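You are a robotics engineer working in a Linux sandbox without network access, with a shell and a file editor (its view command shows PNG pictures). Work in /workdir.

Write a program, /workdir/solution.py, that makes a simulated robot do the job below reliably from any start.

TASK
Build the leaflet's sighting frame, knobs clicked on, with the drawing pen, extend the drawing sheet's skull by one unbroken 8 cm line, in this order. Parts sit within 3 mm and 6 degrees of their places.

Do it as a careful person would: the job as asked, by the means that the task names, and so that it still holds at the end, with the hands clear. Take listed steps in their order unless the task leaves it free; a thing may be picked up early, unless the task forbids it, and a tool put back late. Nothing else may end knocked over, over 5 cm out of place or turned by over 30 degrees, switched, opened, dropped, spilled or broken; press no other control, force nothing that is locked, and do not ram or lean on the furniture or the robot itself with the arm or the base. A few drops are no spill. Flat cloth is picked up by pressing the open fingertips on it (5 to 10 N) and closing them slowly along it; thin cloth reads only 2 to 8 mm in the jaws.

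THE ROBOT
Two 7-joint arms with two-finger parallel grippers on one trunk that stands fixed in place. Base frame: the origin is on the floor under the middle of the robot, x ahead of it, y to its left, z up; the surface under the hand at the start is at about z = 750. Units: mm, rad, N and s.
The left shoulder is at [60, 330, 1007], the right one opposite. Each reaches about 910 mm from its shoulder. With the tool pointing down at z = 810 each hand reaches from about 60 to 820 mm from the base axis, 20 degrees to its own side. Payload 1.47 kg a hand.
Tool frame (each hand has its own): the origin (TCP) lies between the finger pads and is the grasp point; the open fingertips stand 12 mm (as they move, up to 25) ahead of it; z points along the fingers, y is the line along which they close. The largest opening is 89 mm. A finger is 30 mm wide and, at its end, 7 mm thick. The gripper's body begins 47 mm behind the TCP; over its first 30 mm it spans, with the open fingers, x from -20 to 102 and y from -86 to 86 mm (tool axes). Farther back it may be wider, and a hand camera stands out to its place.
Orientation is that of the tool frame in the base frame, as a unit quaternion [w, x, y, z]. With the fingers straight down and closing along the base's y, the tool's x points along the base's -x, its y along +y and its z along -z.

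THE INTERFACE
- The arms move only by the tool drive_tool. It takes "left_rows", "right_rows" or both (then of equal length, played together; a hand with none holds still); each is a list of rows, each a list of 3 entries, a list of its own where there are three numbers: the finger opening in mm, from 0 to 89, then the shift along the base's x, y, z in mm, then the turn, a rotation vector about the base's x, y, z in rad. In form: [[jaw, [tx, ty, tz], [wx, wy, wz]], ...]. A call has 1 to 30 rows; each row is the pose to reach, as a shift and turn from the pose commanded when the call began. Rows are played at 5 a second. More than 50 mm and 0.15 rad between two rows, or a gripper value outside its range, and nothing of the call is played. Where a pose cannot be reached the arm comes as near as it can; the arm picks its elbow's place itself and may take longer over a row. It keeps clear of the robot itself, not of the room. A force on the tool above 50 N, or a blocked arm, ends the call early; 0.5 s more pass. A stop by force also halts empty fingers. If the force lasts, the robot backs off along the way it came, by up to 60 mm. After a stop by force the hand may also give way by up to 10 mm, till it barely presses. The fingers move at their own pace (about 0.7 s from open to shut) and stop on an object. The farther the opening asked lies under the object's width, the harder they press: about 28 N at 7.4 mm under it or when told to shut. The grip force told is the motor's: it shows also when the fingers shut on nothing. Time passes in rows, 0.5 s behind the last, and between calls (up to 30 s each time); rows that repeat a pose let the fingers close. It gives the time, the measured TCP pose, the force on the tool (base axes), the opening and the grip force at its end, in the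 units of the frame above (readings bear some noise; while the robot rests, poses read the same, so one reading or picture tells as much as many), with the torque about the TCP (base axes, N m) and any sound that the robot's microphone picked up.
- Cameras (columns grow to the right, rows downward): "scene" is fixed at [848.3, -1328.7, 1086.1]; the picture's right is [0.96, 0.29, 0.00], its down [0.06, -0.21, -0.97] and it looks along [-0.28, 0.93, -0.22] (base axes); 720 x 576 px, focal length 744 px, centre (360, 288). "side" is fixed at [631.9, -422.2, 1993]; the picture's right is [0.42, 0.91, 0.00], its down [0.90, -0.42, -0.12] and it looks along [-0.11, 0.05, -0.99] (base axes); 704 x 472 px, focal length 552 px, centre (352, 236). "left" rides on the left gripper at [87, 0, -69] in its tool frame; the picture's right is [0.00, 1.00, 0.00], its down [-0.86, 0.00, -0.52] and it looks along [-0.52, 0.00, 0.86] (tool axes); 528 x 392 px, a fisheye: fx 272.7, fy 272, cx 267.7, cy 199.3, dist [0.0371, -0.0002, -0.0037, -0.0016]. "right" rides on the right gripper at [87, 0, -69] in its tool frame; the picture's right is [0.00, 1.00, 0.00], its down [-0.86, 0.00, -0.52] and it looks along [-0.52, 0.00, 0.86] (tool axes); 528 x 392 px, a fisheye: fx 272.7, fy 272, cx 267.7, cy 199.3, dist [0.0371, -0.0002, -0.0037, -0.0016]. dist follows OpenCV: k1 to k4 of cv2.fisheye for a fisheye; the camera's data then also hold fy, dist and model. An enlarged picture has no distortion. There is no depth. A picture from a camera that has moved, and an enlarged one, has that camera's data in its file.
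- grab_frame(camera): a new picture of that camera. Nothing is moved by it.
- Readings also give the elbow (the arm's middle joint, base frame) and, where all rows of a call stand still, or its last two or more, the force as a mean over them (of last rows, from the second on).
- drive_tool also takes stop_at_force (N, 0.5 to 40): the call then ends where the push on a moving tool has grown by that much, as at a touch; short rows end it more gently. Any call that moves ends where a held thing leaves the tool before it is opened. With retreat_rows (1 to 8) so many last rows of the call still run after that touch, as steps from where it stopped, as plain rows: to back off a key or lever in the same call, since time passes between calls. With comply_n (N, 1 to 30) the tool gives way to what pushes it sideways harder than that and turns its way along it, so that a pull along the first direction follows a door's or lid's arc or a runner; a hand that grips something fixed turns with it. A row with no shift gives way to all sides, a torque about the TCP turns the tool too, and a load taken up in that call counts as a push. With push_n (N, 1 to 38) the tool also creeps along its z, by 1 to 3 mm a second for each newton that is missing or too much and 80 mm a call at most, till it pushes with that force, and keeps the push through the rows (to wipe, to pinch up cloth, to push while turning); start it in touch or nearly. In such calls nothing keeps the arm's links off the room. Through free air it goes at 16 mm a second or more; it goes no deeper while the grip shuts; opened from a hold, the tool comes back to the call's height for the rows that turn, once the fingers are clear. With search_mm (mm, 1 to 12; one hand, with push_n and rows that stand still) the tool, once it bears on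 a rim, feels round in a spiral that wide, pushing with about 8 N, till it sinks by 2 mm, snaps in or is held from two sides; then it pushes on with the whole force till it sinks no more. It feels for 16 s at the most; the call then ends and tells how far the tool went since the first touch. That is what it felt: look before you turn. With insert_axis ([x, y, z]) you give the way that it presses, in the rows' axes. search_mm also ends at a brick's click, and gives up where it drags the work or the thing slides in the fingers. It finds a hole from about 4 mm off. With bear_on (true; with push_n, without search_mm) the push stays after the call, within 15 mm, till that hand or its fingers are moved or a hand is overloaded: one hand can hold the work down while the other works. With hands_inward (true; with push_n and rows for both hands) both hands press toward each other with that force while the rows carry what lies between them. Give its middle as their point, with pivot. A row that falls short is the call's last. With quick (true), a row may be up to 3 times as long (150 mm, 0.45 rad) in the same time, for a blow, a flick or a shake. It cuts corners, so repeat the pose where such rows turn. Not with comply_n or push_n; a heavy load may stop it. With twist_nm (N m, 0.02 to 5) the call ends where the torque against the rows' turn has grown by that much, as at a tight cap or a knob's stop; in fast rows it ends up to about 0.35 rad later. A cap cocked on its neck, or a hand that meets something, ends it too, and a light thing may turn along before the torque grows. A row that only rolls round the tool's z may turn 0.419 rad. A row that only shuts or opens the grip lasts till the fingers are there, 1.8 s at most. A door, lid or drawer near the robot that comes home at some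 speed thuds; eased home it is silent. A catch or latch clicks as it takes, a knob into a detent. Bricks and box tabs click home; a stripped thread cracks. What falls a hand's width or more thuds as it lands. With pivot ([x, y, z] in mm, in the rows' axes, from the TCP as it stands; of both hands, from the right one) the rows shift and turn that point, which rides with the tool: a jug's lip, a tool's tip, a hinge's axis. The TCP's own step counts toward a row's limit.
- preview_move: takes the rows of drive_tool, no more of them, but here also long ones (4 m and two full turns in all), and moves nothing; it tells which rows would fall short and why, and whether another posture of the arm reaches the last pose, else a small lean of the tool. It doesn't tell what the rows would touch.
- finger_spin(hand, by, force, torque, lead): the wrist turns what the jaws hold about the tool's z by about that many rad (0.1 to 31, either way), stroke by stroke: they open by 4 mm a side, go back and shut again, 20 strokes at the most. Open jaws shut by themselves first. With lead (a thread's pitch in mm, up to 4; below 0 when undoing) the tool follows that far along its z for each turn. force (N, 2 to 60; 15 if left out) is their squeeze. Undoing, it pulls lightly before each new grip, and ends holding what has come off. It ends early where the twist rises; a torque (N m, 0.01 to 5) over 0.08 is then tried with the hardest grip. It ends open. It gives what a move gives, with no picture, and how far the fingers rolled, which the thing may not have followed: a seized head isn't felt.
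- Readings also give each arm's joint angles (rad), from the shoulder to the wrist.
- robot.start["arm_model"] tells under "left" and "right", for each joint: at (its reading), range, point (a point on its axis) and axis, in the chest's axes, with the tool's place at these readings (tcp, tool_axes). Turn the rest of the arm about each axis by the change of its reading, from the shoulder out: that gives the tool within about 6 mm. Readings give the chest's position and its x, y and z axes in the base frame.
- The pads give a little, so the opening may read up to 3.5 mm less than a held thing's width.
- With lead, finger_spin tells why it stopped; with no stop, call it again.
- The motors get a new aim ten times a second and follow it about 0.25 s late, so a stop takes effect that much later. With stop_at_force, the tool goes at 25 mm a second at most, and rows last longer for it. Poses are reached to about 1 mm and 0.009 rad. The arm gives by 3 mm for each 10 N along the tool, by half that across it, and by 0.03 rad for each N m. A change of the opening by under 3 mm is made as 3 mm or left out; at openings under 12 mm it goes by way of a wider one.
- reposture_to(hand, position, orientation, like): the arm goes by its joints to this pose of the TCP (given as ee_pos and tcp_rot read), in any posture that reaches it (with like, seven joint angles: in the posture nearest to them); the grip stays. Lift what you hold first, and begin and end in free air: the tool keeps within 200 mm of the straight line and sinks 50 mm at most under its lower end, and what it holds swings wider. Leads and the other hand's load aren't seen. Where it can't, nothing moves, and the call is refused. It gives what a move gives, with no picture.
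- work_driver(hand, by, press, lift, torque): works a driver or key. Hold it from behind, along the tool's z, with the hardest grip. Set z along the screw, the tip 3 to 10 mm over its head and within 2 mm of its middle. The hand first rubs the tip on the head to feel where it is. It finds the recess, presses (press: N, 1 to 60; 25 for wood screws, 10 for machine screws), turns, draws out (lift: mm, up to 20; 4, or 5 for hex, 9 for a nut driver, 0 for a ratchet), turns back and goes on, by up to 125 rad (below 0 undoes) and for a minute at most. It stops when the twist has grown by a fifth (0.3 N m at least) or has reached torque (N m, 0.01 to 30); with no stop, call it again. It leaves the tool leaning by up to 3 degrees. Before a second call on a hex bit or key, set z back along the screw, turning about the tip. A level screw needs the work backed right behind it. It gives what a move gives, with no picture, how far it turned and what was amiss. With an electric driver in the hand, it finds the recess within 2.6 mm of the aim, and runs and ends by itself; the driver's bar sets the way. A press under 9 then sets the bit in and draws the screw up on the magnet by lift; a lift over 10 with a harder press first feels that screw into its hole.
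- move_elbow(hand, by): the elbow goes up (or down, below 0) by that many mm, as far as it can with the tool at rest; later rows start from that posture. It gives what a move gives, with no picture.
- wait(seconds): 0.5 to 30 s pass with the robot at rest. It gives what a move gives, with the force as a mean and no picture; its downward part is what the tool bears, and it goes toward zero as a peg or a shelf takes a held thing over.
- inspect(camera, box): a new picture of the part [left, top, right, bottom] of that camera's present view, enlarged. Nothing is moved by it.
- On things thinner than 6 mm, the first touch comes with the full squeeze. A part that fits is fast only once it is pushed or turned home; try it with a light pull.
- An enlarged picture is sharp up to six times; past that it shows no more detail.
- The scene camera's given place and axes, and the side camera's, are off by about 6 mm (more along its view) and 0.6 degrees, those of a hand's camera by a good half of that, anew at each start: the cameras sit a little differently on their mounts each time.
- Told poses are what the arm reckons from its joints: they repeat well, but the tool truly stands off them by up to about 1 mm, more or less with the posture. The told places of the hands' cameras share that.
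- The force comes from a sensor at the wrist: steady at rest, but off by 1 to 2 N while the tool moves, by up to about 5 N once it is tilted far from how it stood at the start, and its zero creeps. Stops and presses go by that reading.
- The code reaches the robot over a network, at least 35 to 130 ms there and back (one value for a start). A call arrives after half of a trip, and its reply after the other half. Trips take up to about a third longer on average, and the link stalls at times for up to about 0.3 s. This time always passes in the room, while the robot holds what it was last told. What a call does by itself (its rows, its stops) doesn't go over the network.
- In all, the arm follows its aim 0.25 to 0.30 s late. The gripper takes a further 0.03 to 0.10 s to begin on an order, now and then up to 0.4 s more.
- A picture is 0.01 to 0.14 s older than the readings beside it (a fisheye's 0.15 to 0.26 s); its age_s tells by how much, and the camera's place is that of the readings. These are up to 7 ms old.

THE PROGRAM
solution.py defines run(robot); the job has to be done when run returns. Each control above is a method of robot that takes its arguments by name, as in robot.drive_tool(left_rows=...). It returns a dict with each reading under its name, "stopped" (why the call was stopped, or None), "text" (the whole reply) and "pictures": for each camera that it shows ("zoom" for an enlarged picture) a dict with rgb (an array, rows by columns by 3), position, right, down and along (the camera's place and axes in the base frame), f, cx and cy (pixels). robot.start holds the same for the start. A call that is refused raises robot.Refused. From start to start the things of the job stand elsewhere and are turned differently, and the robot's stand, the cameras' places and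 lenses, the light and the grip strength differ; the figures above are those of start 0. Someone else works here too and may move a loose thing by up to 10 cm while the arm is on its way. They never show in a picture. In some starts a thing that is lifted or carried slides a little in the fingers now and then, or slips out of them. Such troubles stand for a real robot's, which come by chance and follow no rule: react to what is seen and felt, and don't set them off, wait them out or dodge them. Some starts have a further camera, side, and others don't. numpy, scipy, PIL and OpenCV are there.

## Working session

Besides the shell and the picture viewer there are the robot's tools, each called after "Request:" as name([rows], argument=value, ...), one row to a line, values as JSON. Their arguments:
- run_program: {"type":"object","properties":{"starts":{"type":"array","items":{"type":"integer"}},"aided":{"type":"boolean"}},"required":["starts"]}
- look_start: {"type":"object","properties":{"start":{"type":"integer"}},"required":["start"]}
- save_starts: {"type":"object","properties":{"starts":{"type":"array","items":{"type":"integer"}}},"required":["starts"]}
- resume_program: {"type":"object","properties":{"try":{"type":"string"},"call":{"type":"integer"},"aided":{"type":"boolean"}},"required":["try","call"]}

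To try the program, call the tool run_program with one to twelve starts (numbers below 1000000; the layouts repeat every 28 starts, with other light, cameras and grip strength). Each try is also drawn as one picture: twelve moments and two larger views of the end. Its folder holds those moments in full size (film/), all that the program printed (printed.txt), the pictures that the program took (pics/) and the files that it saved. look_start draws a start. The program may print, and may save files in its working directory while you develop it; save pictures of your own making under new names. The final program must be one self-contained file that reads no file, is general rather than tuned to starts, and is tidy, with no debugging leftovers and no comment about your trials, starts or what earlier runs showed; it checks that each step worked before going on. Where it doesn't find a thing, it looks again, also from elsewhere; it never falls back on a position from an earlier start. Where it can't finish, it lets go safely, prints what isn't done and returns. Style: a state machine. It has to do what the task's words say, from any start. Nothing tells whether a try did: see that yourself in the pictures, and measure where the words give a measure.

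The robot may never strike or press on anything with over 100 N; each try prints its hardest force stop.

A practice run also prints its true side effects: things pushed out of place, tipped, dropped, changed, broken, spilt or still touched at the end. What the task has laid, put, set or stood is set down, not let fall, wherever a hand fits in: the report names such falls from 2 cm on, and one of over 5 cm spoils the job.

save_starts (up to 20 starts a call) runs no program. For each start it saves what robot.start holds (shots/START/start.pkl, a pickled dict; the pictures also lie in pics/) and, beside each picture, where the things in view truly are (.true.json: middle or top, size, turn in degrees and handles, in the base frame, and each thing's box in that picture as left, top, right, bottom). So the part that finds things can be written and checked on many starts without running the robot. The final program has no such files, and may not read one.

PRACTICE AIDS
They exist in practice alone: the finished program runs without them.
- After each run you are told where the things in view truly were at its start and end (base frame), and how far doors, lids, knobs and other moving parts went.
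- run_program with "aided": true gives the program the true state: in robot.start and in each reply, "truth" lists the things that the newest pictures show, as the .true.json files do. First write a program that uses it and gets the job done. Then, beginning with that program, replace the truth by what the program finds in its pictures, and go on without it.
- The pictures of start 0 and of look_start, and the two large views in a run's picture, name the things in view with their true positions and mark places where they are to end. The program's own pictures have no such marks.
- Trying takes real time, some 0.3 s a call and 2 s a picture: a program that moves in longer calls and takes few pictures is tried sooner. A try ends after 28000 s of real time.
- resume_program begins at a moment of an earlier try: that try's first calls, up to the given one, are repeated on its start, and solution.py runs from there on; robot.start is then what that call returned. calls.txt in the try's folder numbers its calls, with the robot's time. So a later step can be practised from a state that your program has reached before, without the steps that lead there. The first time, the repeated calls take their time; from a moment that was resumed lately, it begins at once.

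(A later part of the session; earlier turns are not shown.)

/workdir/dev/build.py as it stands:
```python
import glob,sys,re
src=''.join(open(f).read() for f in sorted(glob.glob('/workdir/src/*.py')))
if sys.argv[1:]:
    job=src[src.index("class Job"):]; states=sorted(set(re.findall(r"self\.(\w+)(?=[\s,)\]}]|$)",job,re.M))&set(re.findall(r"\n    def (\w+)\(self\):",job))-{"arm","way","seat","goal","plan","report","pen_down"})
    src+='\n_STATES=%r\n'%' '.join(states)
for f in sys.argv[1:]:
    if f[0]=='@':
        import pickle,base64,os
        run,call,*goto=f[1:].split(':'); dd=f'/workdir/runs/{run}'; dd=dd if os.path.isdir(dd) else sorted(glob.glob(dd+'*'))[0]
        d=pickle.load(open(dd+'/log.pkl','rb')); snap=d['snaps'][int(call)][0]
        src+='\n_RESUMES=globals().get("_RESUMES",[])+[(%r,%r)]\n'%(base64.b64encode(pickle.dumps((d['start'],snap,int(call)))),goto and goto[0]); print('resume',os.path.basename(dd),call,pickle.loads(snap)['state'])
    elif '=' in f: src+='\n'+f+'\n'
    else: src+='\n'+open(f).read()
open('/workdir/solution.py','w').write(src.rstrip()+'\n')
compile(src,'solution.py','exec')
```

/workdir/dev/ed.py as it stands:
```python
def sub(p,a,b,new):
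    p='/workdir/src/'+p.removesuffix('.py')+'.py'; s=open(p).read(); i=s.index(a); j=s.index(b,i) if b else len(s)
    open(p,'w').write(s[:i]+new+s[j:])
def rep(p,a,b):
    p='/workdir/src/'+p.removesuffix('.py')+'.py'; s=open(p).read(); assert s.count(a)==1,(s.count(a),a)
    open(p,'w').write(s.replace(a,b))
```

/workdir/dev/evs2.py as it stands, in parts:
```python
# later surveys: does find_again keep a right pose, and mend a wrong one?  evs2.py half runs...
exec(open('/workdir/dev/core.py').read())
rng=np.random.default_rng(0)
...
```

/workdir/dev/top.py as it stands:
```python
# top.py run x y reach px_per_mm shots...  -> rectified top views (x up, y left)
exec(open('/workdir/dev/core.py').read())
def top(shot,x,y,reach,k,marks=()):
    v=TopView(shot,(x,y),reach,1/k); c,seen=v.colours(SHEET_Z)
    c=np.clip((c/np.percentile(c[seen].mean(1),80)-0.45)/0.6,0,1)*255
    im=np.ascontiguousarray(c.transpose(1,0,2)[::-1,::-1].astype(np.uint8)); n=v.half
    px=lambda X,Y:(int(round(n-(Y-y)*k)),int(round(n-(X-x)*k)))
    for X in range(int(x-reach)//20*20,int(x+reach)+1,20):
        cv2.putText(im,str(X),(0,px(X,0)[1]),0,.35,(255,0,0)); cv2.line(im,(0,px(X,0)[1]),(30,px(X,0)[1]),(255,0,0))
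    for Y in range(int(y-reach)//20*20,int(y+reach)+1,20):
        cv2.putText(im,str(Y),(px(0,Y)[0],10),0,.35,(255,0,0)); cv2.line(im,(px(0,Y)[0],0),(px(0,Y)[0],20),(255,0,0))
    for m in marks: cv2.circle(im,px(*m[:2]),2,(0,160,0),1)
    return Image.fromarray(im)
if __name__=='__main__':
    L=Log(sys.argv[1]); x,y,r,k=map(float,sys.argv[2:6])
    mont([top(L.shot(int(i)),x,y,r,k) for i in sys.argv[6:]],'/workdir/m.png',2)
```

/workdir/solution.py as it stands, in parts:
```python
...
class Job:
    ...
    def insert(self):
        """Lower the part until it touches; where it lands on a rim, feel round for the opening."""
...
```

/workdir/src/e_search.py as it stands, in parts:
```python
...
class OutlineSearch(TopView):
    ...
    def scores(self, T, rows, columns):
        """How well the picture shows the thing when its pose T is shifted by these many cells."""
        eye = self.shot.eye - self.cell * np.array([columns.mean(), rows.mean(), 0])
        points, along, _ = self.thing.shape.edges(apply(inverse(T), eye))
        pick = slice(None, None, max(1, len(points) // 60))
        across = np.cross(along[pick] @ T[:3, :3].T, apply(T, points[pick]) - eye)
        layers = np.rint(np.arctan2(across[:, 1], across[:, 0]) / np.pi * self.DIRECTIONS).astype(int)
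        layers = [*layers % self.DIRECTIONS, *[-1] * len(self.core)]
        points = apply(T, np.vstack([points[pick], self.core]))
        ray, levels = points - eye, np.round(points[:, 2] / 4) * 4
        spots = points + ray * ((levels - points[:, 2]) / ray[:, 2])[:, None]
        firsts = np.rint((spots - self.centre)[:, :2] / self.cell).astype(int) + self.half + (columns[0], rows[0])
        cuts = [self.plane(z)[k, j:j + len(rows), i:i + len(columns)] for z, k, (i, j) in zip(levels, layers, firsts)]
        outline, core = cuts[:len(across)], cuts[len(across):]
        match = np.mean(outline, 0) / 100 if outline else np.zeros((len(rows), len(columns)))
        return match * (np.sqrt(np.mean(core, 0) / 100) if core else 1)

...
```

```bash
cd /workdir; sed -n '/^class TopView/,/^class OutlineSearch/p' src/e_search.py; cat > /tmp/e.py <<'E'
import sys; sys.path.insert(0,'/workdir/dev')
from ed import *
rep('e_search','''        cuts = [self''','''        firsts = np.clip(firsts, 0, len(self.grid) - np.array([len(columns), len(rows)]))
        cuts = [self''')
E
python /tmp/e.py
python dev/build.py dev/m_debug.py; python -c "import ast;ast.parse(open('solution.py').read())"; awk 'length>120{print FILENAME": "FNR}' src/*.py
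```

```text
class TopView:
    """A picture laid out on level planes round a point of the table."""

    def __init__(self, shot, centre, reach, cell):
        self.shot, self.cell = shot, cell
        self.half = int(reach / cell) + 1
        steps = np.arange(-self.half, self.half + 1) * cell
        self.grid = np.stack(np.meshgrid(centre[0] + steps, centre[1] + steps), -1)

    def colours(self, z):
        """The colours on the plane at height z, and where it is in view."""
        points = np.dstack([self.grid, np.full(self.grid.shape[:2], z)])
        pixels = self.shot.project(points)
        return self.shot.sample(pixels), self.shot.sees_pixels(pixels)


class OutlineSearch(TopView):
```

Request:
run_program(starts=[87,90,91,86,94,95,96,97,98,99,100,101], aided=true)

```text
start 87: the program ran to its end; ended at 778 s after 474 calls; force stops 0; side effects: none; picture: runs/047_start87/film.png
truly, at the start (base frame, mm): frame base middle [401.0, -321.0, 761.0], turned 0.0 degrees; grooved post middle [478.0, 28.0, 836.0], turned -90.0 degrees; grooved post middle [478.0, -47.0, 836.0], turned -90.0 degrees; bottom rail middle [343.0, 173.0, 778.0], turned -90.0 degrees; grid pane middle [476.0, 168.0, 806.0], turned -90.0 degrees; top rail middle [408.0, 163.0, 780.0], turned -90.0 degrees; sight rod middle [413.0, 13.0, 790.0], turned -90.0 degrees; sight sleeve middle [413.0, -52.0, 788.0], turned -90.0 degrees; peep sight middle [323.0, 63.0, 792.0], turned -90.0 degrees; post knob middle [338.0, 3.0, 778.0], turned -90.0 degrees; post knob middle [346.0, -236.0, 760.0], turned 3.0 degrees; drawing pen middle [697.0, -75.0, 756.0], turned -173.0 degrees; drawing sheet middle [700.0, -204.0, 750.0], its own corners [[552.0, 1.0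, 750.0], [550.0, -410.0, 758.0], [848.0, -410.0, 754.0], [848.0, 10.0, 754.0]], 100% lying open; frame board middle [398.0, 83.0, 764.0], turned -90.0 degrees; graphite pencil middle [666.0, -473.0, 754.0], turned -2.0 degrees; frame leaflet middle [362.0, -658.0, 883.0], turned -83.0 degrees
truly, at the end (base frame, mm): frame base middle [401.0, -321.0, 761.0], turned 0.0 degrees; grooved post middle [481.0, -272.0, 836.0], turned -180.0 degrees; grooved post middle [321.0, -273.0, 836.0], turned 0.0 degrees; bottom rail middle [401.0, -273.0, 782.0], turned -180.0 degrees; grid pane middle [400.0, -272.0, 844.0], turned 0.0 degrees; top rail middle [401.0, -273.0, 902.0], turned -180.0 degrees; sight rod middle [402.0, -372.0, 790.0], turned -179.0 degrees; sight sleeve middle [402.0, -372.0, 792.0], turned -67.0 degrees; peep sight middle [402.0, -372.0, 836.0], turned -179.0 degrees; post knob middle [321.0, -273.0, 917.0], turned 135.0 degrees; post knob middle [482.0, -272.0, 918.0], turned 3.0 degrees; drawing pen middle [697.0, -75.0, 756.0], turned -173.0 degrees; drawing sheet middle [697.0, -203.0, 750.0], its own corners [[556.0, 6.0, 750.0], [542.0, -405.0, 758.0], [840.0, -414.0, 754.0], [852.0, 5.0, 754.0]], 100% lying open; frame leaflet middle [362.0, -658.0, 883.0], turned -83.0 degrees
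SUMMARY seated 11 calls 474 MB 294 events ['386:the pen cannot be seen from the side']

start 90: the program ran to its end; ended at 903 s after 499 calls; force stops 0; side effects: none; picture: runs/047_start90/film.png
truly, at the start (base frame, mm): frame base middle [429.0, -284.0, 761.0], turned -23.0 degrees; grooved post middle [505.0, -5.0, 836.0], turned -97.0 degrees; grooved post middle [496.0, -80.0, 836.0], turned -97.0 degrees; bottom rail middle [389.0, 155.0, 778.0], turned -97.0 degrees; grid pane middle [521.0, 134.0, 806.0], turned -97.0 degrees; top rail middle [453.0, 137.0, 780.0], turned -97.0 degrees; sight rod middle [439.0, -12.0, 790.0], turned -97.0 degrees; sight sleeve middle [282.0, -185.0, 770.0], turned 1.0 degrees; peep sight middle [356.0, 49.0, 792.0], turned -97.0 degrees; post knob middle [363.0, -13.0, 778.0], turned -97.0 degrees; post knob middle [356.0, -72.0, 778.0], turned -97.0 degrees; drawing pen middle [747.0, -74.0, 756.0], turned -173.0 degrees; drawing sheet middle [750.0, -204.0, 750.0], its own corners [[602.0, 1.0, 750.0], [600.0, -409.0, 758.0], [898.0, -410.0, 754.0], [898.0, 10.0, 754.0]], 100% lying open; frame board middle [433.0, 59.0, 764.0], turned -97.0 degrees; pen cap middle [740.0, -16.0, 758.0], turned -173.0 degrees; brown wrapping paper middle [724.0, 253.0, 752.0], its own corners [[603.0, 365.0, 750.0], [658.0, 141.0, 752.0], [850.0, 129.0, 753.0], [790.0, 434.0, 756.0]], 100% lying open
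truly, at the end (base frame, mm): frame base middle [429.0, -284.0, 761.0], turned -23.0 degrees; grooved post middle [522.0, -271.0, 836.0], turned 157.0 degrees; grooved post middle [374.0, -208.0, 836.0], turned 157.0 degrees; bottom rail middle [447.0, -239.0, 782.0], turned -23.0 degrees; grid pane middle [448.0, -239.0, 844.0], turned 157.0 degrees; top rail middle [448.0, -240.0, 902.0], turned 157.0 degrees; sight rod middle [409.0, -332.0, 790.0], turned -87.0 degrees; sight sleeve middle [409.0, -332.0, 792.0], turned -70.0 degrees; peep sight middle [409.0, -332.0, 836.0], turned 157.0 degrees; post knob middle [374.0, -208.0, 917.0], turned 156.0 degrees; post knob middle [522.0, -271.0, 917.0], turned 156.0 degrees; drawing pen middle [749.0, -74.0, 756.0], turned -173.0 degrees; drawing sheet middle [750.0, -204.0, 750.0], its own corners [[603.0, 1.0, 750.0], [600.0, -409.0, 758.0], [898.0, -410.0, 754.0], [899.0, 9.0, 754.0]], 100% lying open; frame leaflet middle [394.0, -626.0, 883.0], turned -89.0 degrees
SUMMARY seated 11 calls 499 MB 344 events ['60:the post slipped out of the fingers', '104:the post slipped out of the fingers']

start 91: the program ran to its end; ended at 787 s after 464 calls; force stops 0; side effects: none; picture: runs/047_start91/film.png
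truly, at the start (base frame, mm): frame base middle [425.0, -335.0, 761.0], turned -80.0 degrees; grooved post middle [517.0, -51.0, 836.0], turned -97.0 degrees; grooved post middle [508.0, -125.0, 836.0], turned -97.0 degrees; bottom rail middle [400.0, 110.0, 778.0], turned -97.0 degrees; grid pane middle [532.0, 89.0, 806.0], turned -97.0 degrees; top rail middle [463.0, 92.0, 780.0], turned -97.0 degrees; sight rod middle [450.0, -58.0, 790.0], turned -97.0 degrees; sight sleeve middle [442.0, -122.0, 788.0], turned -97.0 degrees; peep sight middle [367.0, 3.0, 792.0], turned -97.0 degrees; post knob middle [375.0, -58.0, 778.0], turned -97.0 degrees; post knob middle [367.0, -118.0, 778.0], turned -97.0 degrees; drawing pen middle [742.0, -125.0, 756.0], turned 180.0 degrees; drawing sheet middle [750.0, -254.0, 750.0], its own corners [[602.0, -49.0, 750.0], [600.0, -460.0, 758.0], [898.0, -460.0, 754.0], [898.0, -40.0, 754.0]], 100% lying open; frame board middle [444.0, 14.0, 764.0], turned -97.0 degrees; brown wrapping paper middle [724.0, 203.0, 752.0], its own corners [[603.0, 315.0, 750.0], [658.0, 91.0, 752.0], [850.0, 79.0, 753.0], [790.0, 384.0, 756.0]], 100% lying open; pen cap middle [742.0, -66.0, 758.0], turned 180.0 degrees
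truly, at the end (base frame, mm): frame base middle [425.0, -335.0, 761.0], turned -80.0 degrees; grooved post middle [486.0, -406.0, 836.0], turned -80.0 degrees; grooved post middle [459.0, -248.0, 836.0], turned 100.0 degrees; bottom rail middle [472.0, -326.0, 782.0], turned -80.0 degrees; grid pane middle [472.0, -327.0, 844.0], turned -80.0 degrees; top rail middle [473.0, -327.0, 902.0], turned -80.0 degrees; sight rod middle [374.0, -344.0, 790.0], turned -169.0 degrees; sight sleeve middle [375.0, -345.0, 792.0], turned -57.0 degrees; peep sight middle [374.0, -344.0, 836.0], turned -80.0 degrees; post knob middle [459.0, -248.0, 917.0], turned -80.0 degrees; post knob middle [486.0, -406.0, 917.0], turned 10.0 degrees; drawing pen middle [741.0, -125.0, 756.0], turned 180.0 degrees; drawing sheet middle [749.0, -254.0, 750.0], its own corners [[598.0, -52.0, 750.0], [603.0, -462.0, 758.0], [901.0, -458.0, 754.0], [894.0, -38.0, 754.0]], 100% lying open; frame leaflet middle [402.0, -683.0, 883.0], turned -93.0 degrees
SUMMARY seated 11 calls 464 MB 295 events ['379:the pen cannot be seen from the side']

start 86: the program ran to its end; ended at 688 s after 414 calls; force stops 0; side effects: none; picture: runs/047_start86/film.png
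truly, at the start (base frame, mm): frame base middle [448.0, -197.0, 761.0], turned 3.0 degrees; grooved post middle [480.0, 87.0, 836.0], turned -96.0 degrees; grooved post middle [472.0, 12.0, 836.0], turned -96.0 degrees; bottom rail middle [359.0, 244.0, 778.0], turned -96.0 degrees; grid pane middle [491.0, 226.0, 806.0], turned -96.0 degrees; top rail middle [423.0, 228.0, 780.0], turned -96.0 degrees; sight rod middle [413.0, 78.0, 790.0], turned -96.0 degrees; sight sleeve middle [407.0, 13.0, 788.0], turned -96.0 degrees; peep sight middle [329.0, 137.0, 792.0], turned -96.0 degrees; post knob middle [338.0, 76.0, 778.0], turned -96.0 degrees; post knob middle [314.0, -154.0, 760.0], turned 81.0 degrees; drawing pen middle [747.0, -25.0, 756.0], turned -173.0 degrees; drawing sheet middle [750.0, -154.0, 750.0], its own corners [[602.0, 51.0, 750.0], [600.0, -360.0, 758.0], [898.0, -360.0, 754.0], [898.0, 60.0, 754.0]], 100% lying open; frame board middle [405.0, 149.0, 764.0], turned -96.0 degrees; frame leaflet middle [418.0, -531.0, 883.0], turned -87.0 degrees; pen cap middle [740.0, 34.0, 758.0], turned -173.0 degrees
truly, at the end (base frame, mm): frame base middle [449.0, -197.0, 761.0], turned 3.0 degrees; grooved post middle [527.0, -145.0, 836.0], turned -177.0 degrees; grooved post middle [366.0, -153.0, 836.0], turned 3.0 degrees; bottom rail middle [447.0, -149.0, 782.0], turned -177.0 degrees; grid pane middle [447.0, -149.0, 844.0], turned -177.0 degrees; top rail middle [447.0, -149.0, 902.0], turned -177.0 degrees; sight rod middle [451.0, -249.0, 790.0], turned 2.0 degrees; sight sleeve middle [451.0, -249.0, 792.0], turned 161.0 degrees; peep sight middle [451.0, -249.0, 836.0], turned -177.0 degrees; post knob middle [366.0, -153.0, 917.0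], turned 138.0 degrees; post knob middle [527.0, -145.0, 917.0], turned 83.0 degrees; drawing pen middle [746.0, -24.0, 756.0], turned -174.0 degrees; drawing sheet middle [749.0, -155.0, 750.0], its own corners [[601.0, 50.0, 750.0], [600.0, -361.0, 758.0], [898.0, -361.0, 754.0], [897.0, 59.0, 754.0]], 100% lying open; frame leaflet middle [418.0, -531.0, 883.0], turned -87.0 degrees
SUMMARY seated 11 calls 414 MB 293 events []

start 94: the program ran to its end; ended at 816 s after 473 calls; force stops 0; side effects: none; picture: runs/047_start94/film.png
truly, at the start (base frame, mm): frame base middle [393.0, -190.0, 761.0], turned -88.0 degrees; grooved post middle [481.0, 90.0, 836.0], turned -92.0 degrees; grooved post middle [478.0, 15.0, 836.0], turned -92.0 degrees; bottom rail middle [351.0, 240.0, 778.0], turned -92.0 degrees; grid pane middle [484.0, 230.0, 806.0], turned -92.0 degrees; top rail middle [416.0, 227.0, 780.0], turned -92.0 degrees; sight rod middle [416.0, 77.0, 790.0], turned -92.0 degrees; sight sleeve middle [255.0, -119.0, 770.0], turned -156.0 degrees; peep sight middle [327.0, 130.0, 792.0], turned -92.0 degrees; post knob middle [340.0, 70.0, 778.0], turned -92.0 degrees; post knob middle [338.0, 10.0, 778.0], turned -92.0 degrees; drawing pen middle [697.0, 25.0, 756.0], turned -173.0 degrees; drawing sheet middle [700.0, -104.0, 750.0], its own corners [[552.0, 101.0, 750.0], [550.0, -310.0, 758.0], [848.0, -310.0, 754.0], [848.0, 110.0, 754.0]], 100% lying open; frame board middle [403.0, 148.0, 764.0], turned -92.0 degrees; pen cap middle [690.0, 84.0, 758.0], turned -173.0 degrees; frame leaflet middle [378.0, -535.0, 883.0], turned -93.0 degrees
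truly, at the end (base frame, mm): frame base middle [393.0, -190.0, 761.0], turned -88.0 degrees; grooved post middle [443.0, -268.0, 836.0], turned -88.0 degrees; grooved post middle [438.0, -108.0, 836.0], turned 92.0 degrees; bottom rail middle [441.0, -188.0, 782.0], turned -88.0 degrees; grid pane middle [441.0, -189.0, 844.0], turned 92.0 degrees; top rail middle [441.0, -188.0, 902.0], turned 92.0 degrees; sight rod middle [340.0, -192.0, 790.0], turned 69.0 degrees; sight sleeve middle [341.0, -192.0, 792.0], turned -177.0 degrees; peep sight middle [341.0, -192.0, 836.0], turned 92.0 degrees; post knob middle [438.0, -108.0, 917.0], turned -88.0 degrees; post knob middle [443.0, -268.0, 917.0], turned 2.0 degrees; drawing pen middle [691.0, 26.0, 756.0], turned -173.0 degrees; drawing sheet middle [698.0, -104.0, 750.0], its own corners [[549.0, 99.0, 750.0], [551.0, -312.0, 758.0], [849.0, -309.0, 754.0], [844.0, 111.0, 754.0]], 100% lying open; frame leaflet middle [378.0, -535.0, 883.0], turned -93.0 degrees
SUMMARY seated 11 calls 473 MB 297 events ['100:the post is out of reach']

start 95: the program ran to its end; ended at 744 s after 455 calls; force stops 0; side effects: none; picture: runs/047_start95/film.png
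truly, at the start (base frame, mm): frame base middle [391.0, -263.0, 761.0], turned 2.0 degrees; grooved post middle [448.0, 35.0, 836.0], turned -91.0 degrees; grooved post middle [446.0, -40.0, 836.0], turned -91.0 degrees; bottom rail middle [317.0, 183.0, 778.0], turned -91.0 degrees; grid pane middle [449.0, 175.0, 806.0], turned -91.0 degrees; top rail middle [381.0, 172.0, 780.0], turned -91.0 degrees; sight rod middle [383.0, 22.0, 790.0], turned -91.0 degrees; sight sleeve middle [241.0, -173.0, 770.0], turned 56.0 degrees; peep sight middle [294.0, 74.0, 792.0], turned -91.0 degrees; post knob middle [307.0, 13.0, 778.0], turned -91.0 degrees; post knob middle [306.0, -47.0, 778.0], turned -91.0 degrees; drawing pen middle [697.0, -25.0, 756.0], turned -173.0 degrees; drawing sheet middle [700.0, -154.0, 750.0], its own corners [[552.0, 51.0, 750.0], [550.0, -360.0, 758.0], [848.0, -360.0, 754.0], [848.0, 60.0, 754.0]], 100% lying open; frame board middle [369.0, 92.0, 764.0], turned -91.0 degrees; graphite pencil middle [666.0, -423.0, 754.0], turned -2.0 degrees; dip pen middle [665.0, -477.0, 754.0], turned 95.0 degrees
truly, at the end (base frame, mm): frame base middle [391.0, -263.0, 761.0], turned 2.0 degrees; grooved post middle [470.0, -212.0, 836.0], turned -178.0 degrees; grooved post middle [310.0, -217.0, 836.0], turned -178.0 degrees; bottom rail middle [390.0, -215.0, 782.0], turned -178.0 degrees; grid pane middle [390.0, -214.0, 844.0], turned 2.0 degrees; top rail middle [390.0, -214.0, 902.0], turned -178.0 degrees; sight rod middle [393.0, -314.0, 791.0], turned -88.0 degrees; sight sleeve middle [393.0, -315.0, 792.0], turned 58.0 degrees; peep sight middle [393.0, -314.0, 836.0], turned -178.0 degrees; post knob middle [310.0, -217.0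, 917.0], turned -178.0 degrees; post knob middle [470.0, -212.0, 917.0], turned 2.0 degrees; drawing pen middle [697.0, -23.0, 756.0], turned -173.0 degrees; drawing sheet middle [702.0, -154.0, 750.0], its own corners [[563.0, 56.0, 750.0], [545.0, -354.0, 758.0], [843.0, -366.0, 754.0], [859.0, 53.0, 754.0]], 100% lying open; frame leaflet middle [360.0, -628.0, 883.0], turned -86.0 degrees
SUMMARY seated 11 calls 455 MB 294 events []

start 96: the program ran to its end; ended at 650 s after 411 calls; force stops 0; side effects: none; picture: runs/047_start96/film.png
truly, at the start (base frame, mm): frame base middle [441.0, -235.0, 761.0], turned -11.0 degrees; grooved post middle [500.0, 86.0, 836.0], turned -84.0 degrees; grooved post middle [508.0, 12.0, 836.0], turned -84.0 degrees; bottom rail middle [350.0, 216.0, 778.0], turned -84.0 degrees; grid pane middle [483.0, 225.0, 806.0], turned -84.0 degrees; top rail middle [416.0, 213.0, 780.0], turned -84.0 degrees; sight rod middle [437.0, 64.0, 790.0], turned -84.0 degrees; sight sleeve middle [444.0, 0.0, 788.0], turned -84.0 degrees; peep sight middle [342.0, 104.0, 792.0], turned -84.0 degrees; post knob middle [364.0, 46.0, 778.0], turned -84.0 degrees; post knob middle [370.0, -13.0, 778.0], turned -84.0 degrees; drawing pen middle [747.0, -24.0, 756.0], turned -173.0 degrees; drawing sheet middle [750.0, -154.0, 750.0], its own corners [[602.0, 51.0, 750.0], [600.0, -359.0, 758.0], [898.0, -360.0, 754.0], [898.0, 60.0, 754.0]], 100% lying open; frame board middle [415.0, 132.0, 764.0], turned -84.0 degrees
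truly, at the end (base frame, mm): frame base middle [441.0, -235.0, 761.0], turned -11.0 degrees; grooved post middle [529.0, -203.0, 836.0], turned 169.0 degrees; grooved post middle [372.0, -173.0, 836.0], turned 169.0 degrees; bottom rail middle [450.0, -188.0, 782.0], turned -11.0 degrees; grid pane middle [450.0, -188.0, 844.0], turned 169.0 degrees; top rail middle [451.0, -188.0, 902.0], turned 170.0 degrees; sight rod middle [432.0, -286.0, 790.0], turned -146.0 degrees; sight sleeve middle [432.0, -286.0, 792.0], turned -146.0 degrees; peep sight middle [432.0, -286.0, 836.0], turned -11.0 degrees; post knob middle [372.0, -173.0, 917.0], turned -11.0 degrees; post knob middle [529.0, -203.0, 917.0], turned -101.0 degrees; drawing pen middle [747.0, -25.0, 756.0], turned -175.0 degrees; drawing sheet middle [752.0, -154.0, 750.0], its own corners [[611.0, 55.0, 750.0], [596.0, -355.0, 758.0], [894.0, -365.0, 754.0], [907.0, 54.0, 754.0]], 100% lying open; frame leaflet middle [407.0, -606.0, 883.0], turned -87.0 degrees
SUMMARY seated 11 calls 411 MB 295 events []

start 97: the program ran to its end; ended at 702 s after 432 calls; force stops 0; side effects: none; picture: runs/047_start97/film.png
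truly, at the start (base frame, mm): frame base middle [422.0, -175.0, 761.0], turned -91.0 degrees; grooved post middle [456.0, 126.0, 836.0], turned -90.0 degrees; grooved post middle [456.0, 51.0, 836.0], turned -90.0 degrees; bottom rail middle [322.0, 271.0, 778.0], turned -90.0 degrees; grid pane middle [455.0, 266.0, 806.0], turned -90.0 degrees; top rail middle [387.0, 261.0, 780.0], turned -90.0 degrees; sight rod middle [391.0, 111.0, 790.0], turned -90.0 degrees; sight sleeve middle [391.0, 46.0, 788.0], turned -90.0 degrees; peep sight middle [301.0, 161.0, 792.0], turned -90.0 degrees; post knob middle [316.0, 101.0, 778.0], turned -90.0 degrees; post knob middle [316.0, 41.0, 778.0], turned -90.0 degrees; drawing pen middle [690.0, 51.0, 756.0], turned -180.0 degrees; drawing sheet middle [700.0, -104.0, 750.0], its own corners [[552.0, 101.0, 750.0], [550.0, -309.0, 758.0], [848.0, -310.0, 754.0], [848.0, 110.0, 754.0]], 100% lying open; frame board middle [376.0, 181.0, 764.0], turned -90.0 degrees; pen cap middle [690.0, 110.0, 758.0], turned -180.0 degrees; brown wrapping paper middle [674.0, 353.0, 752.0], its own corners [[553.0, 465.0, 750.0], [608.0, 241.0, 752.0], [800.0, 229.0, 753.0], [740.0, 534.0, 756.0]], 100% lying open
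truly, at the end (base frame, mm): frame base middle [422.0, -175.0, 761.0], turned -91.0 degrees; grooved post middle [468.0, -257.0, 836.0], turned -91.0 degrees; grooved post middle [472.0, -97.0, 836.0], turned -91.0 degrees; bottom rail middle [470.0, -177.0, 782.0], turned 89.0 degrees; grid pane middle [470.0, -177.0, 844.0], turned 89.0 degrees; top rail middle [470.0, -177.0, 902.0], turned 89.0 degrees; sight rod middle [370.0, -174.0, 790.0], turned -136.0 degrees; sight sleeve middle [369.0, -174.0, 792.0], turned -114.0 degrees; peep sight middle [370.0, -174.0, 836.0], turned -92.0 degrees; post knob middle [472.0, -97.0, 917.0], turned 45.0 degrees; post knob middle [468.0, -257.0, 917.0], turned -1.0 degrees; drawing pen middle [691.0, 52.0, 756.0], turned 180.0 degrees; drawing sheet middle [698.0, -104.0, 750.0], its own corners [[554.0, 103.0, 750.0], [545.0, -307.0, 758.0], [844.0, -312.0, 754.0], [849.0, 108.0, 754.0]], 100% lying open; frame leaflet middle [355.0, -590.0, 883.0], turned -85.0 degrees
SUMMARY seated 11 calls 432 MB 294 events []

start 98: the program ran to its end; ended at 860 s after 494 calls; force stops 0; side effects: none; picture: runs/047_start98/film.png
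truly, at the start (base frame, mm): frame base middle [442.0, -142.0, 761.0], turned -23.0 degrees; grooved post middle [481.0, 177.0, 836.0], turned -97.0 degrees; grooved post middle [471.0, 102.0, 836.0], turned -97.0 degrees; bottom rail middle [364.0, 337.0, 778.0], turned -97.0 degrees; grid pane middle [496.0, 316.0, 806.0], turned -97.0 degrees; top rail middle [428.0, 319.0, 780.0], turned -97.0 degrees; sight rod middle [414.0, 170.0, 790.0], turned -97.0 degrees; sight sleeve middle [406.0, 105.0, 788.0], turned -97.0 degrees; peep sight middle [331.0, 230.0, 792.0], turned -97.0 degrees; post knob middle [339.0, 169.0, 778.0], turned -97.0 degrees; post knob middle [331.0, 110.0, 778.0], turned -97.0 degrees; drawing pen middle [747.0, 75.0, 756.0], turned -173.0 degrees; drawing sheet middle [750.0, -54.0, 750.0], its own corners [[602.0, 151.0, 750.0], [600.0, -260.0, 758.0], [898.0, -260.0, 754.0], [898.0, 160.0, 754.0]], 100% lying open; frame board middle [408.0, 241.0, 764.0], turned -97.0 degrees; frame leaflet middle [404.0, -492.0, 883.0], turned -86.0 degrees; graphite pencil middle [716.0, -323.0, 754.0], turned -2.0 degrees
truly, at the end (base frame, mm): frame base middle [442.0, -142.0, 761.0], turned -23.0 degrees; grooved post middle [535.0, -129.0, 836.0], turned -23.0 degrees; grooved post middle [387.0, -66.0, 836.0], turned -23.0 degrees; bottom rail middle [461.0, -98.0, 782.0], turned -23.0 degrees; grid pane middle [461.0, -98.0, 844.0], turned -23.0 degrees; top rail middle [461.0, -98.0, 902.0], turned -23.0 degrees; sight rod middle [422.0, -190.0, 790.0], turned -45.0 degrees; sight sleeve middle [422.0, -190.0, 792.0], turned -113.0 degrees; peep sight middle [422.0, -190.0, 836.0], turned -23.0 degrees; post knob middle [387.0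, -66.0, 917.0], turned -67.0 degrees; post knob middle [535.0, -129.0, 917.0], turned -113.0 degrees; drawing pen middle [747.0, 76.0, 756.0], turned -173.0 degrees; drawing sheet middle [750.0, -54.0, 750.0], its own corners [[607.0, 153.0, 750.0], [598.0, -258.0, 758.0], [896.0, -263.0, 754.0], [903.0, 157.0, 754.0]], 100% lying open
SUMMARY seated 11 calls 494 MB 300 events ['89:the fingers missed the bottom rail']

start 99: the program ran to its end; ended at 647 s after 391 calls; force stops 0; side effects: none; picture: runs/047_start99/film.png
truly, at the start (base frame, mm): frame base middle [449.0, -226.0, 761.0], turned -80.0 degrees; grooved post middle [500.0, 38.0, 836.0], turned -88.0 degrees; grooved post middle [503.0, -37.0, 836.0], turned -88.0 degrees; bottom rail middle [361.0, 178.0, 778.0], turned -88.0 degrees; grid pane middle [494.0, 177.0, 806.0], turned -88.0 degrees; top rail middle [426.0, 170.0, 780.0], turned -88.0 degrees; sight rod middle [436.0, 20.0, 790.0], turned -88.0 degrees; sight sleeve middle [438.0, -45.0, 788.0], turned -88.0 degrees; peep sight middle [344.0, 68.0, 792.0], turned -88.0 degrees; post knob middle [361.0, 8.0, 778.0], turned -88.0 degrees; post knob middle [363.0, -52.0, 778.0], turned -88.0 degrees; drawing pen middle [747.0, -25.0, 756.0], turned -173.0 degrees; drawing sheet middle [750.0, -154.0, 750.0], its own corners [[602.0, 51.0, 750.0], [600.0, -360.0, 758.0], [898.0, -360.0, 754.0], [898.0, 60.0, 754.0]], 100% lying open; frame board middle [419.0, 90.0, 764.0], turned -88.0 degrees; pen cap middle [740.0, 34.0, 758.0], turned -173.0 degrees; brown wrapping paper middle [724.0, 303.0, 752.0], its own corners [[603.0, 415.0, 750.0], [658.0, 191.0, 752.0], [850.0, 179.0, 753.0], [790.0, 484.0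, 756.0]], 100% lying open
truly, at the end (base frame, mm): frame base middle [449.0, -226.0, 761.0], turned -80.0 degrees; grooved post middle [510.0, -296.0, 836.0], turned -80.0 degrees; grooved post middle [482.0, -139.0, 836.0], turned 100.0 degrees; bottom rail middle [496.0, -218.0, 782.0], turned -80.0 degrees; grid pane middle [496.0, -217.0, 844.0], turned -80.0 degrees; top rail middle [496.0, -218.0, 902.0], turned -80.0 degrees; sight rod middle [398.0, -235.0, 790.0], turned -35.0 degrees; sight sleeve middle [398.0, -235.0, 792.0], turned -35.0 degrees; peep sight middle [398.0, -235.0, 836.0], turned -80.0 degrees; post knob middle [482.0, -139.0, 917.0], turned -80.0 degrees; post knob middle [510.0, -296.0, 917.0], turned -170.0 degrees; drawing pen middle [745.0, -22.0, 756.0], turned -173.0 degrees; drawing sheet middle [748.0, -154.0, 750.0], its own corners [[598.0, 49.0, 750.0], [601.0, -361.0, 758.0], [899.0, -358.0, 754.0], [894.0, 61.0, 754.0]], 100% lying open; frame leaflet middle [423.0, -586.0, 883.0], turned -95.0 degrees
SUMMARY seated 11 calls 391 MB 296 events []

start 100: the program ran to its end; ended at 668 s after 408 calls; force stops 0; side effects: none; picture: runs/047_start100/film.png
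truly, at the start (base frame, mm): frame base middle [443.0, -290.0, 761.0], turned 6.0 degrees; grooved post middle [470.0, 57.0, 836.0], turned -90.0 degrees; grooved post middle [471.0, -18.0, 836.0], turned -90.0 degrees; bottom rail middle [335.0, 201.0, 778.0], turned -90.0 degrees; grid pane middle [468.0, 197.0, 806.0], turned -90.0 degrees; top rail middle [400.0, 191.0, 780.0], turned -90.0 degrees; sight rod middle [406.0, 41.0, 790.0], turned -90.0 degrees; sight sleeve middle [279.0, -142.0, 770.0], turned -175.0 degrees; peep sight middle [315.0, 91.0, 792.0], turned -90.0 degrees; post knob middle [331.0, 31.0, 778.0], turned -90.0 degrees; post knob middle [326.0, -135.0, 760.0], turned -112.0 degrees; drawing pen middle [742.0, -10.0, 756.0], turned -177.0 degrees; drawing sheet middle [750.0, -154.0, 750.0], its own corners [[602.0, 51.0, 750.0], [600.0, -360.0, 758.0], [898.0, -360.0, 754.0], [898.0, 60.0, 754.0]], 100% lying open; frame board middle [390.0, 111.0, 764.0], turned -90.0 degrees; pen cap middle [739.0, 49.0, 758.0], turned -178.0 degrees; frame leaflet middle [422.0, -616.0, 883.0], turned -91.0 degrees
truly, at the end (base frame, mm): frame base middle [443.0, -290.0, 761.0], turned 6.0 degrees; grooved post middle [518.0, -235.0, 836.0], turned -175.0 degrees; grooved post middle [358.0, -250.0, 836.0], turned 5.0 degrees; bottom rail middle [438.0, -242.0, 782.0], turned -175.0 degrees; grid pane middle [438.0, -242.0, 844.0], turned -175.0 degrees; top rail middle [439.0, -242.0, 902.0], turned -174.0 degrees; sight rod middle [448.0, -342.0, 791.0], turned -84.0 degrees; sight sleeve middle [449.0, -342.0, 792.0], turned 168.0 degrees; peep sight middle [449.0, -341.0, 836.0], turned -175.0 degrees; post knob middle [358.0, -250.0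, 917.0], turned 142.0 degrees; post knob middle [518.0, -235.0, 917.0], turned -106.0 degrees; drawing pen middle [741.0, -11.0, 756.0], turned -180.0 degrees; drawing sheet middle [750.0, -154.0, 750.0], its own corners [[605.0, 52.0, 750.0], [598.0, -359.0, 758.0], [897.0, -362.0, 754.0], [901.0, 58.0, 754.0]], 100% lying open; frame leaflet middle [422.0, -616.0, 883.0], turned -91.0 degrees
SUMMARY seated 11 calls 408 MB 297 events []

start 101: the program ran to its end; ended at 845 s after 502 calls; force stops 0; side effects: none; picture: runs/047_start101/film.png
truly, at the start (base frame, mm): frame base middle [397.0, -297.0, 761.0], turned -82.0 degrees; grooved post middle [500.0, -10.0, 836.0], turned -91.0 degrees; grooved post middle [498.0, -85.0, 836.0], turned -91.0 degrees; bottom rail middle [369.0, 138.0, 778.0], turned -91.0 degrees; grid pane middle [502.0, 130.0, 806.0], turned -91.0 degrees; top rail middle [433.0, 127.0, 780.0], turned -91.0 degrees; sight rod middle [435.0, -23.0, 790.0], turned -91.0 degrees; sight sleeve middle [433.0, -88.0, 788.0], turned -91.0 degrees; peep sight middle [346.0, 29.0, 792.0], turned -91.0 degrees; post knob middle [360.0, -32.0, 778.0], turned -91.0 degrees; post knob middle [358.0, -92.0, 778.0], turned -91.0 degrees; drawing pen middle [747.0, -75.0, 756.0], turned -173.0 degrees; drawing sheet middle [750.0, -204.0, 750.0], its own corners [[602.0, 1.0, 750.0], [600.0, -410.0, 758.0], [898.0, -410.0, 754.0], [898.0, 10.0, 754.0]], 100% lying open; frame board middle [421.0, 47.0, 764.0], turned -91.0 degrees; brown wrapping paper middle [724.0, 253.0, 752.0], its own corners [[603.0, 365.0, 750.0], [658.0, 141.0, 752.0], [850.0, 129.0, 753.0], [790.0, 434.0, 756.0]], 100% lying open; pen cap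 middle [740.0, -16.0, 758.0], turned -173.0 degrees
truly, at the end (base frame, mm): frame base middle [397.0, -297.0, 761.0], turned -82.0 degrees; grooved post middle [455.0, -369.0, 836.0], turned -81.0 degrees; grooved post middle [433.0, -211.0, 836.0], turned 98.0 degrees; bottom rail middle [444.0, -290.0, 782.0], turned -82.0 degrees; grid pane middle [444.0, -291.0, 844.0], turned -82.0 degrees; top rail middle [444.0, -290.0, 902.0], turned -82.0 degrees; sight rod middle [345.0, -304.0, 790.0], turned -37.0 degrees; sight sleeve middle [346.0, -303.0, 792.0], turned -38.0 degrees; peep sight middle [345.0, -304.0, 836.0], turned -82.0 degrees; post knob middle [433.0, -211.0, 917.0], turned -82.0 degrees; post knob middle [455.0, -369.0, 917.0], turned -172.0 degrees; drawing pen middle [747.0, -75.0, 756.0], turned -175.0 degrees; drawing sheet middle [748.0, -205.0, 750.0], its own corners [[599.0, -2.0, 750.0], [601.0, -412.0, 758.0], [900.0, -409.0, 754.0], [894.0, 11.0, 754.0]], 100% lying open; frame leaflet middle [433.0, -663.0, 883.0], turned -90.0 degrees
SUMMARY seated 11 calls 502 MB 300 events ['83:the bottom rail slipped out of the fingers', '328:the peep sight slipped out of the fingers']
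```

```bash
cd /workdir; export OMP_NUM_THREADS=1 OPENBLAS_NUM_THREADS=1; cp -r src old/src_047; cat dev/evd.py dev/vd.py; python dev/evd.py 047; rm -f m.png; python dev/vd.py 047
```

```text
# evd.py runs : the drawn lines
exec(open('/workdir/dev/core.py').read())
for d in sorted(x for r in sys.argv[1:] for x in glob.glob(f'/workdir/runs/{r}*')):
    run=os.path.basename(d)
    if not os.path.exists(d+'/log.pkl'): continue
    L=Log(run)
    for call,sn in L.d['snaps'].items():
        if pickle.loads(sn[0])['state']!='check_line': continue
        job,_=job_at(run,call); s,e=job.line; a=job.arm; h=unit(e-s); out=''
        for i,r in enumerate(L.raw):
            if r[5].startswith('check_line') and call<=r[4]<call+25:
                sh=L.shot(i); v=InkView(sh,(s+e)/2,60,[(sh.tool@a.held,a.part.shape)]); p=v.follow(s,e)
                if p is None: out+=' hidden'; continue
                ink=v.ink>.1; lab=cv2.connectedComponents(cv2.dilate(ink.astype(np.uint8),disc(1)))[1]*ink
                near=v.grid[ink&(norm(v.grid-s[:2])<9)]; w=v.ink[ink&(norm(v.grid-s[:2])<9)]; blob=np.r_[near[cv2.GaussianBlur(v.ink,(0,0),1.5)[ink&(norm(v.grid-s[:2])<9)].argmax()],SHEET_Z]
                out+=f' | short {(e-p)@h:.1f} aside {np.cross(h,p-s)[2]:.1f} darkest at {(blob-s)@h:.1f} {np.cross(h,blob-s)[2]:.1f} parts {len(set(lab[norm(v.grid-s[:2])<7]))-1}'
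        print(run,a.side,'askew %.2f'%np.cross(a.tool[:3,1],h)[2],out,flush=True)
# vd.py runs : picture of the drawn lines, with the planned ends marked
exec(open('/workdir/dev/top.py').read().split("if __name__")[0])
ims=[]
for d in sorted(x for r in sys.argv[1:] for x in glob.glob(f'/workdir/runs/{r}*')):
    run=os.path.basename(d)
    if not os.path.exists(d+'/log.pkl'): continue
    L=Log(run); calls=[c for c,sn in L.d['snaps'].items() if pickle.loads(sn[0])['state']=='check_line']
    if not calls: continue
    job,_=job_at(run,calls[0]); s,e=job.line; i=[i for i,r in enumerate(L.raw) if r[5].startswith('check_line')][-1]
    im=top(L.shot(i),*((s+e)/2)[:2],55,3.4,(s,e)); ImageDraw.Draw(im).text((100,350),run,fill=(255,0,255)); ims.append(im)
mont(ims,'/workdir/m.png',min(5,len(ims)) if len(ims)!=6 else 3)
047_start100 left askew -0.01  | short -1.6 aside -2.3 darkest at 2.1 -1.4 parts 1
047_start101 left askew 0.04  | short -1.4 aside -1.6 darkest at 2.5 -0.1 parts 1
047_start86 left askew -0.01  | short -2.4 aside -0.8 darkest at 1.2 -0.2 parts 1
047_start87 right askew -0.03  | short -1.2 aside -0.9 darkest at 1.7 -1.2 parts 1
047_start90 left askew -0.00  | short -1.4 aside -2.5 darkest at 2.6 -0.6 parts 1
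047_start91 right askew -0.02  | short -1.9 aside -1.4 darkest at -0.5 -1.1 parts 1
047_start94 left askew 0.03  | short -1.4 aside -0.6 darkest at 3.0 -0.2 parts 1
047_start95 left askew 0.00  | short -0.9 aside -1.5 darkest at 2.0 0.1 parts 1
047_start96 left askew 0.00  | short -2.0 aside -0.8 darkest at 2.0 -1.1 parts 1
047_start97 left askew 0.02  | short -1.6 aside -0.0 darkest at 3.2 0.2 parts 1
047_start98 left askew 0.01  | short 1.1 aside -1.1 darkest at 1.0 -0.3 parts 2
047_start99 left askew -0.00  | short -2.2 aside 0.2 darkest at 2.8 0.3 parts 1
```

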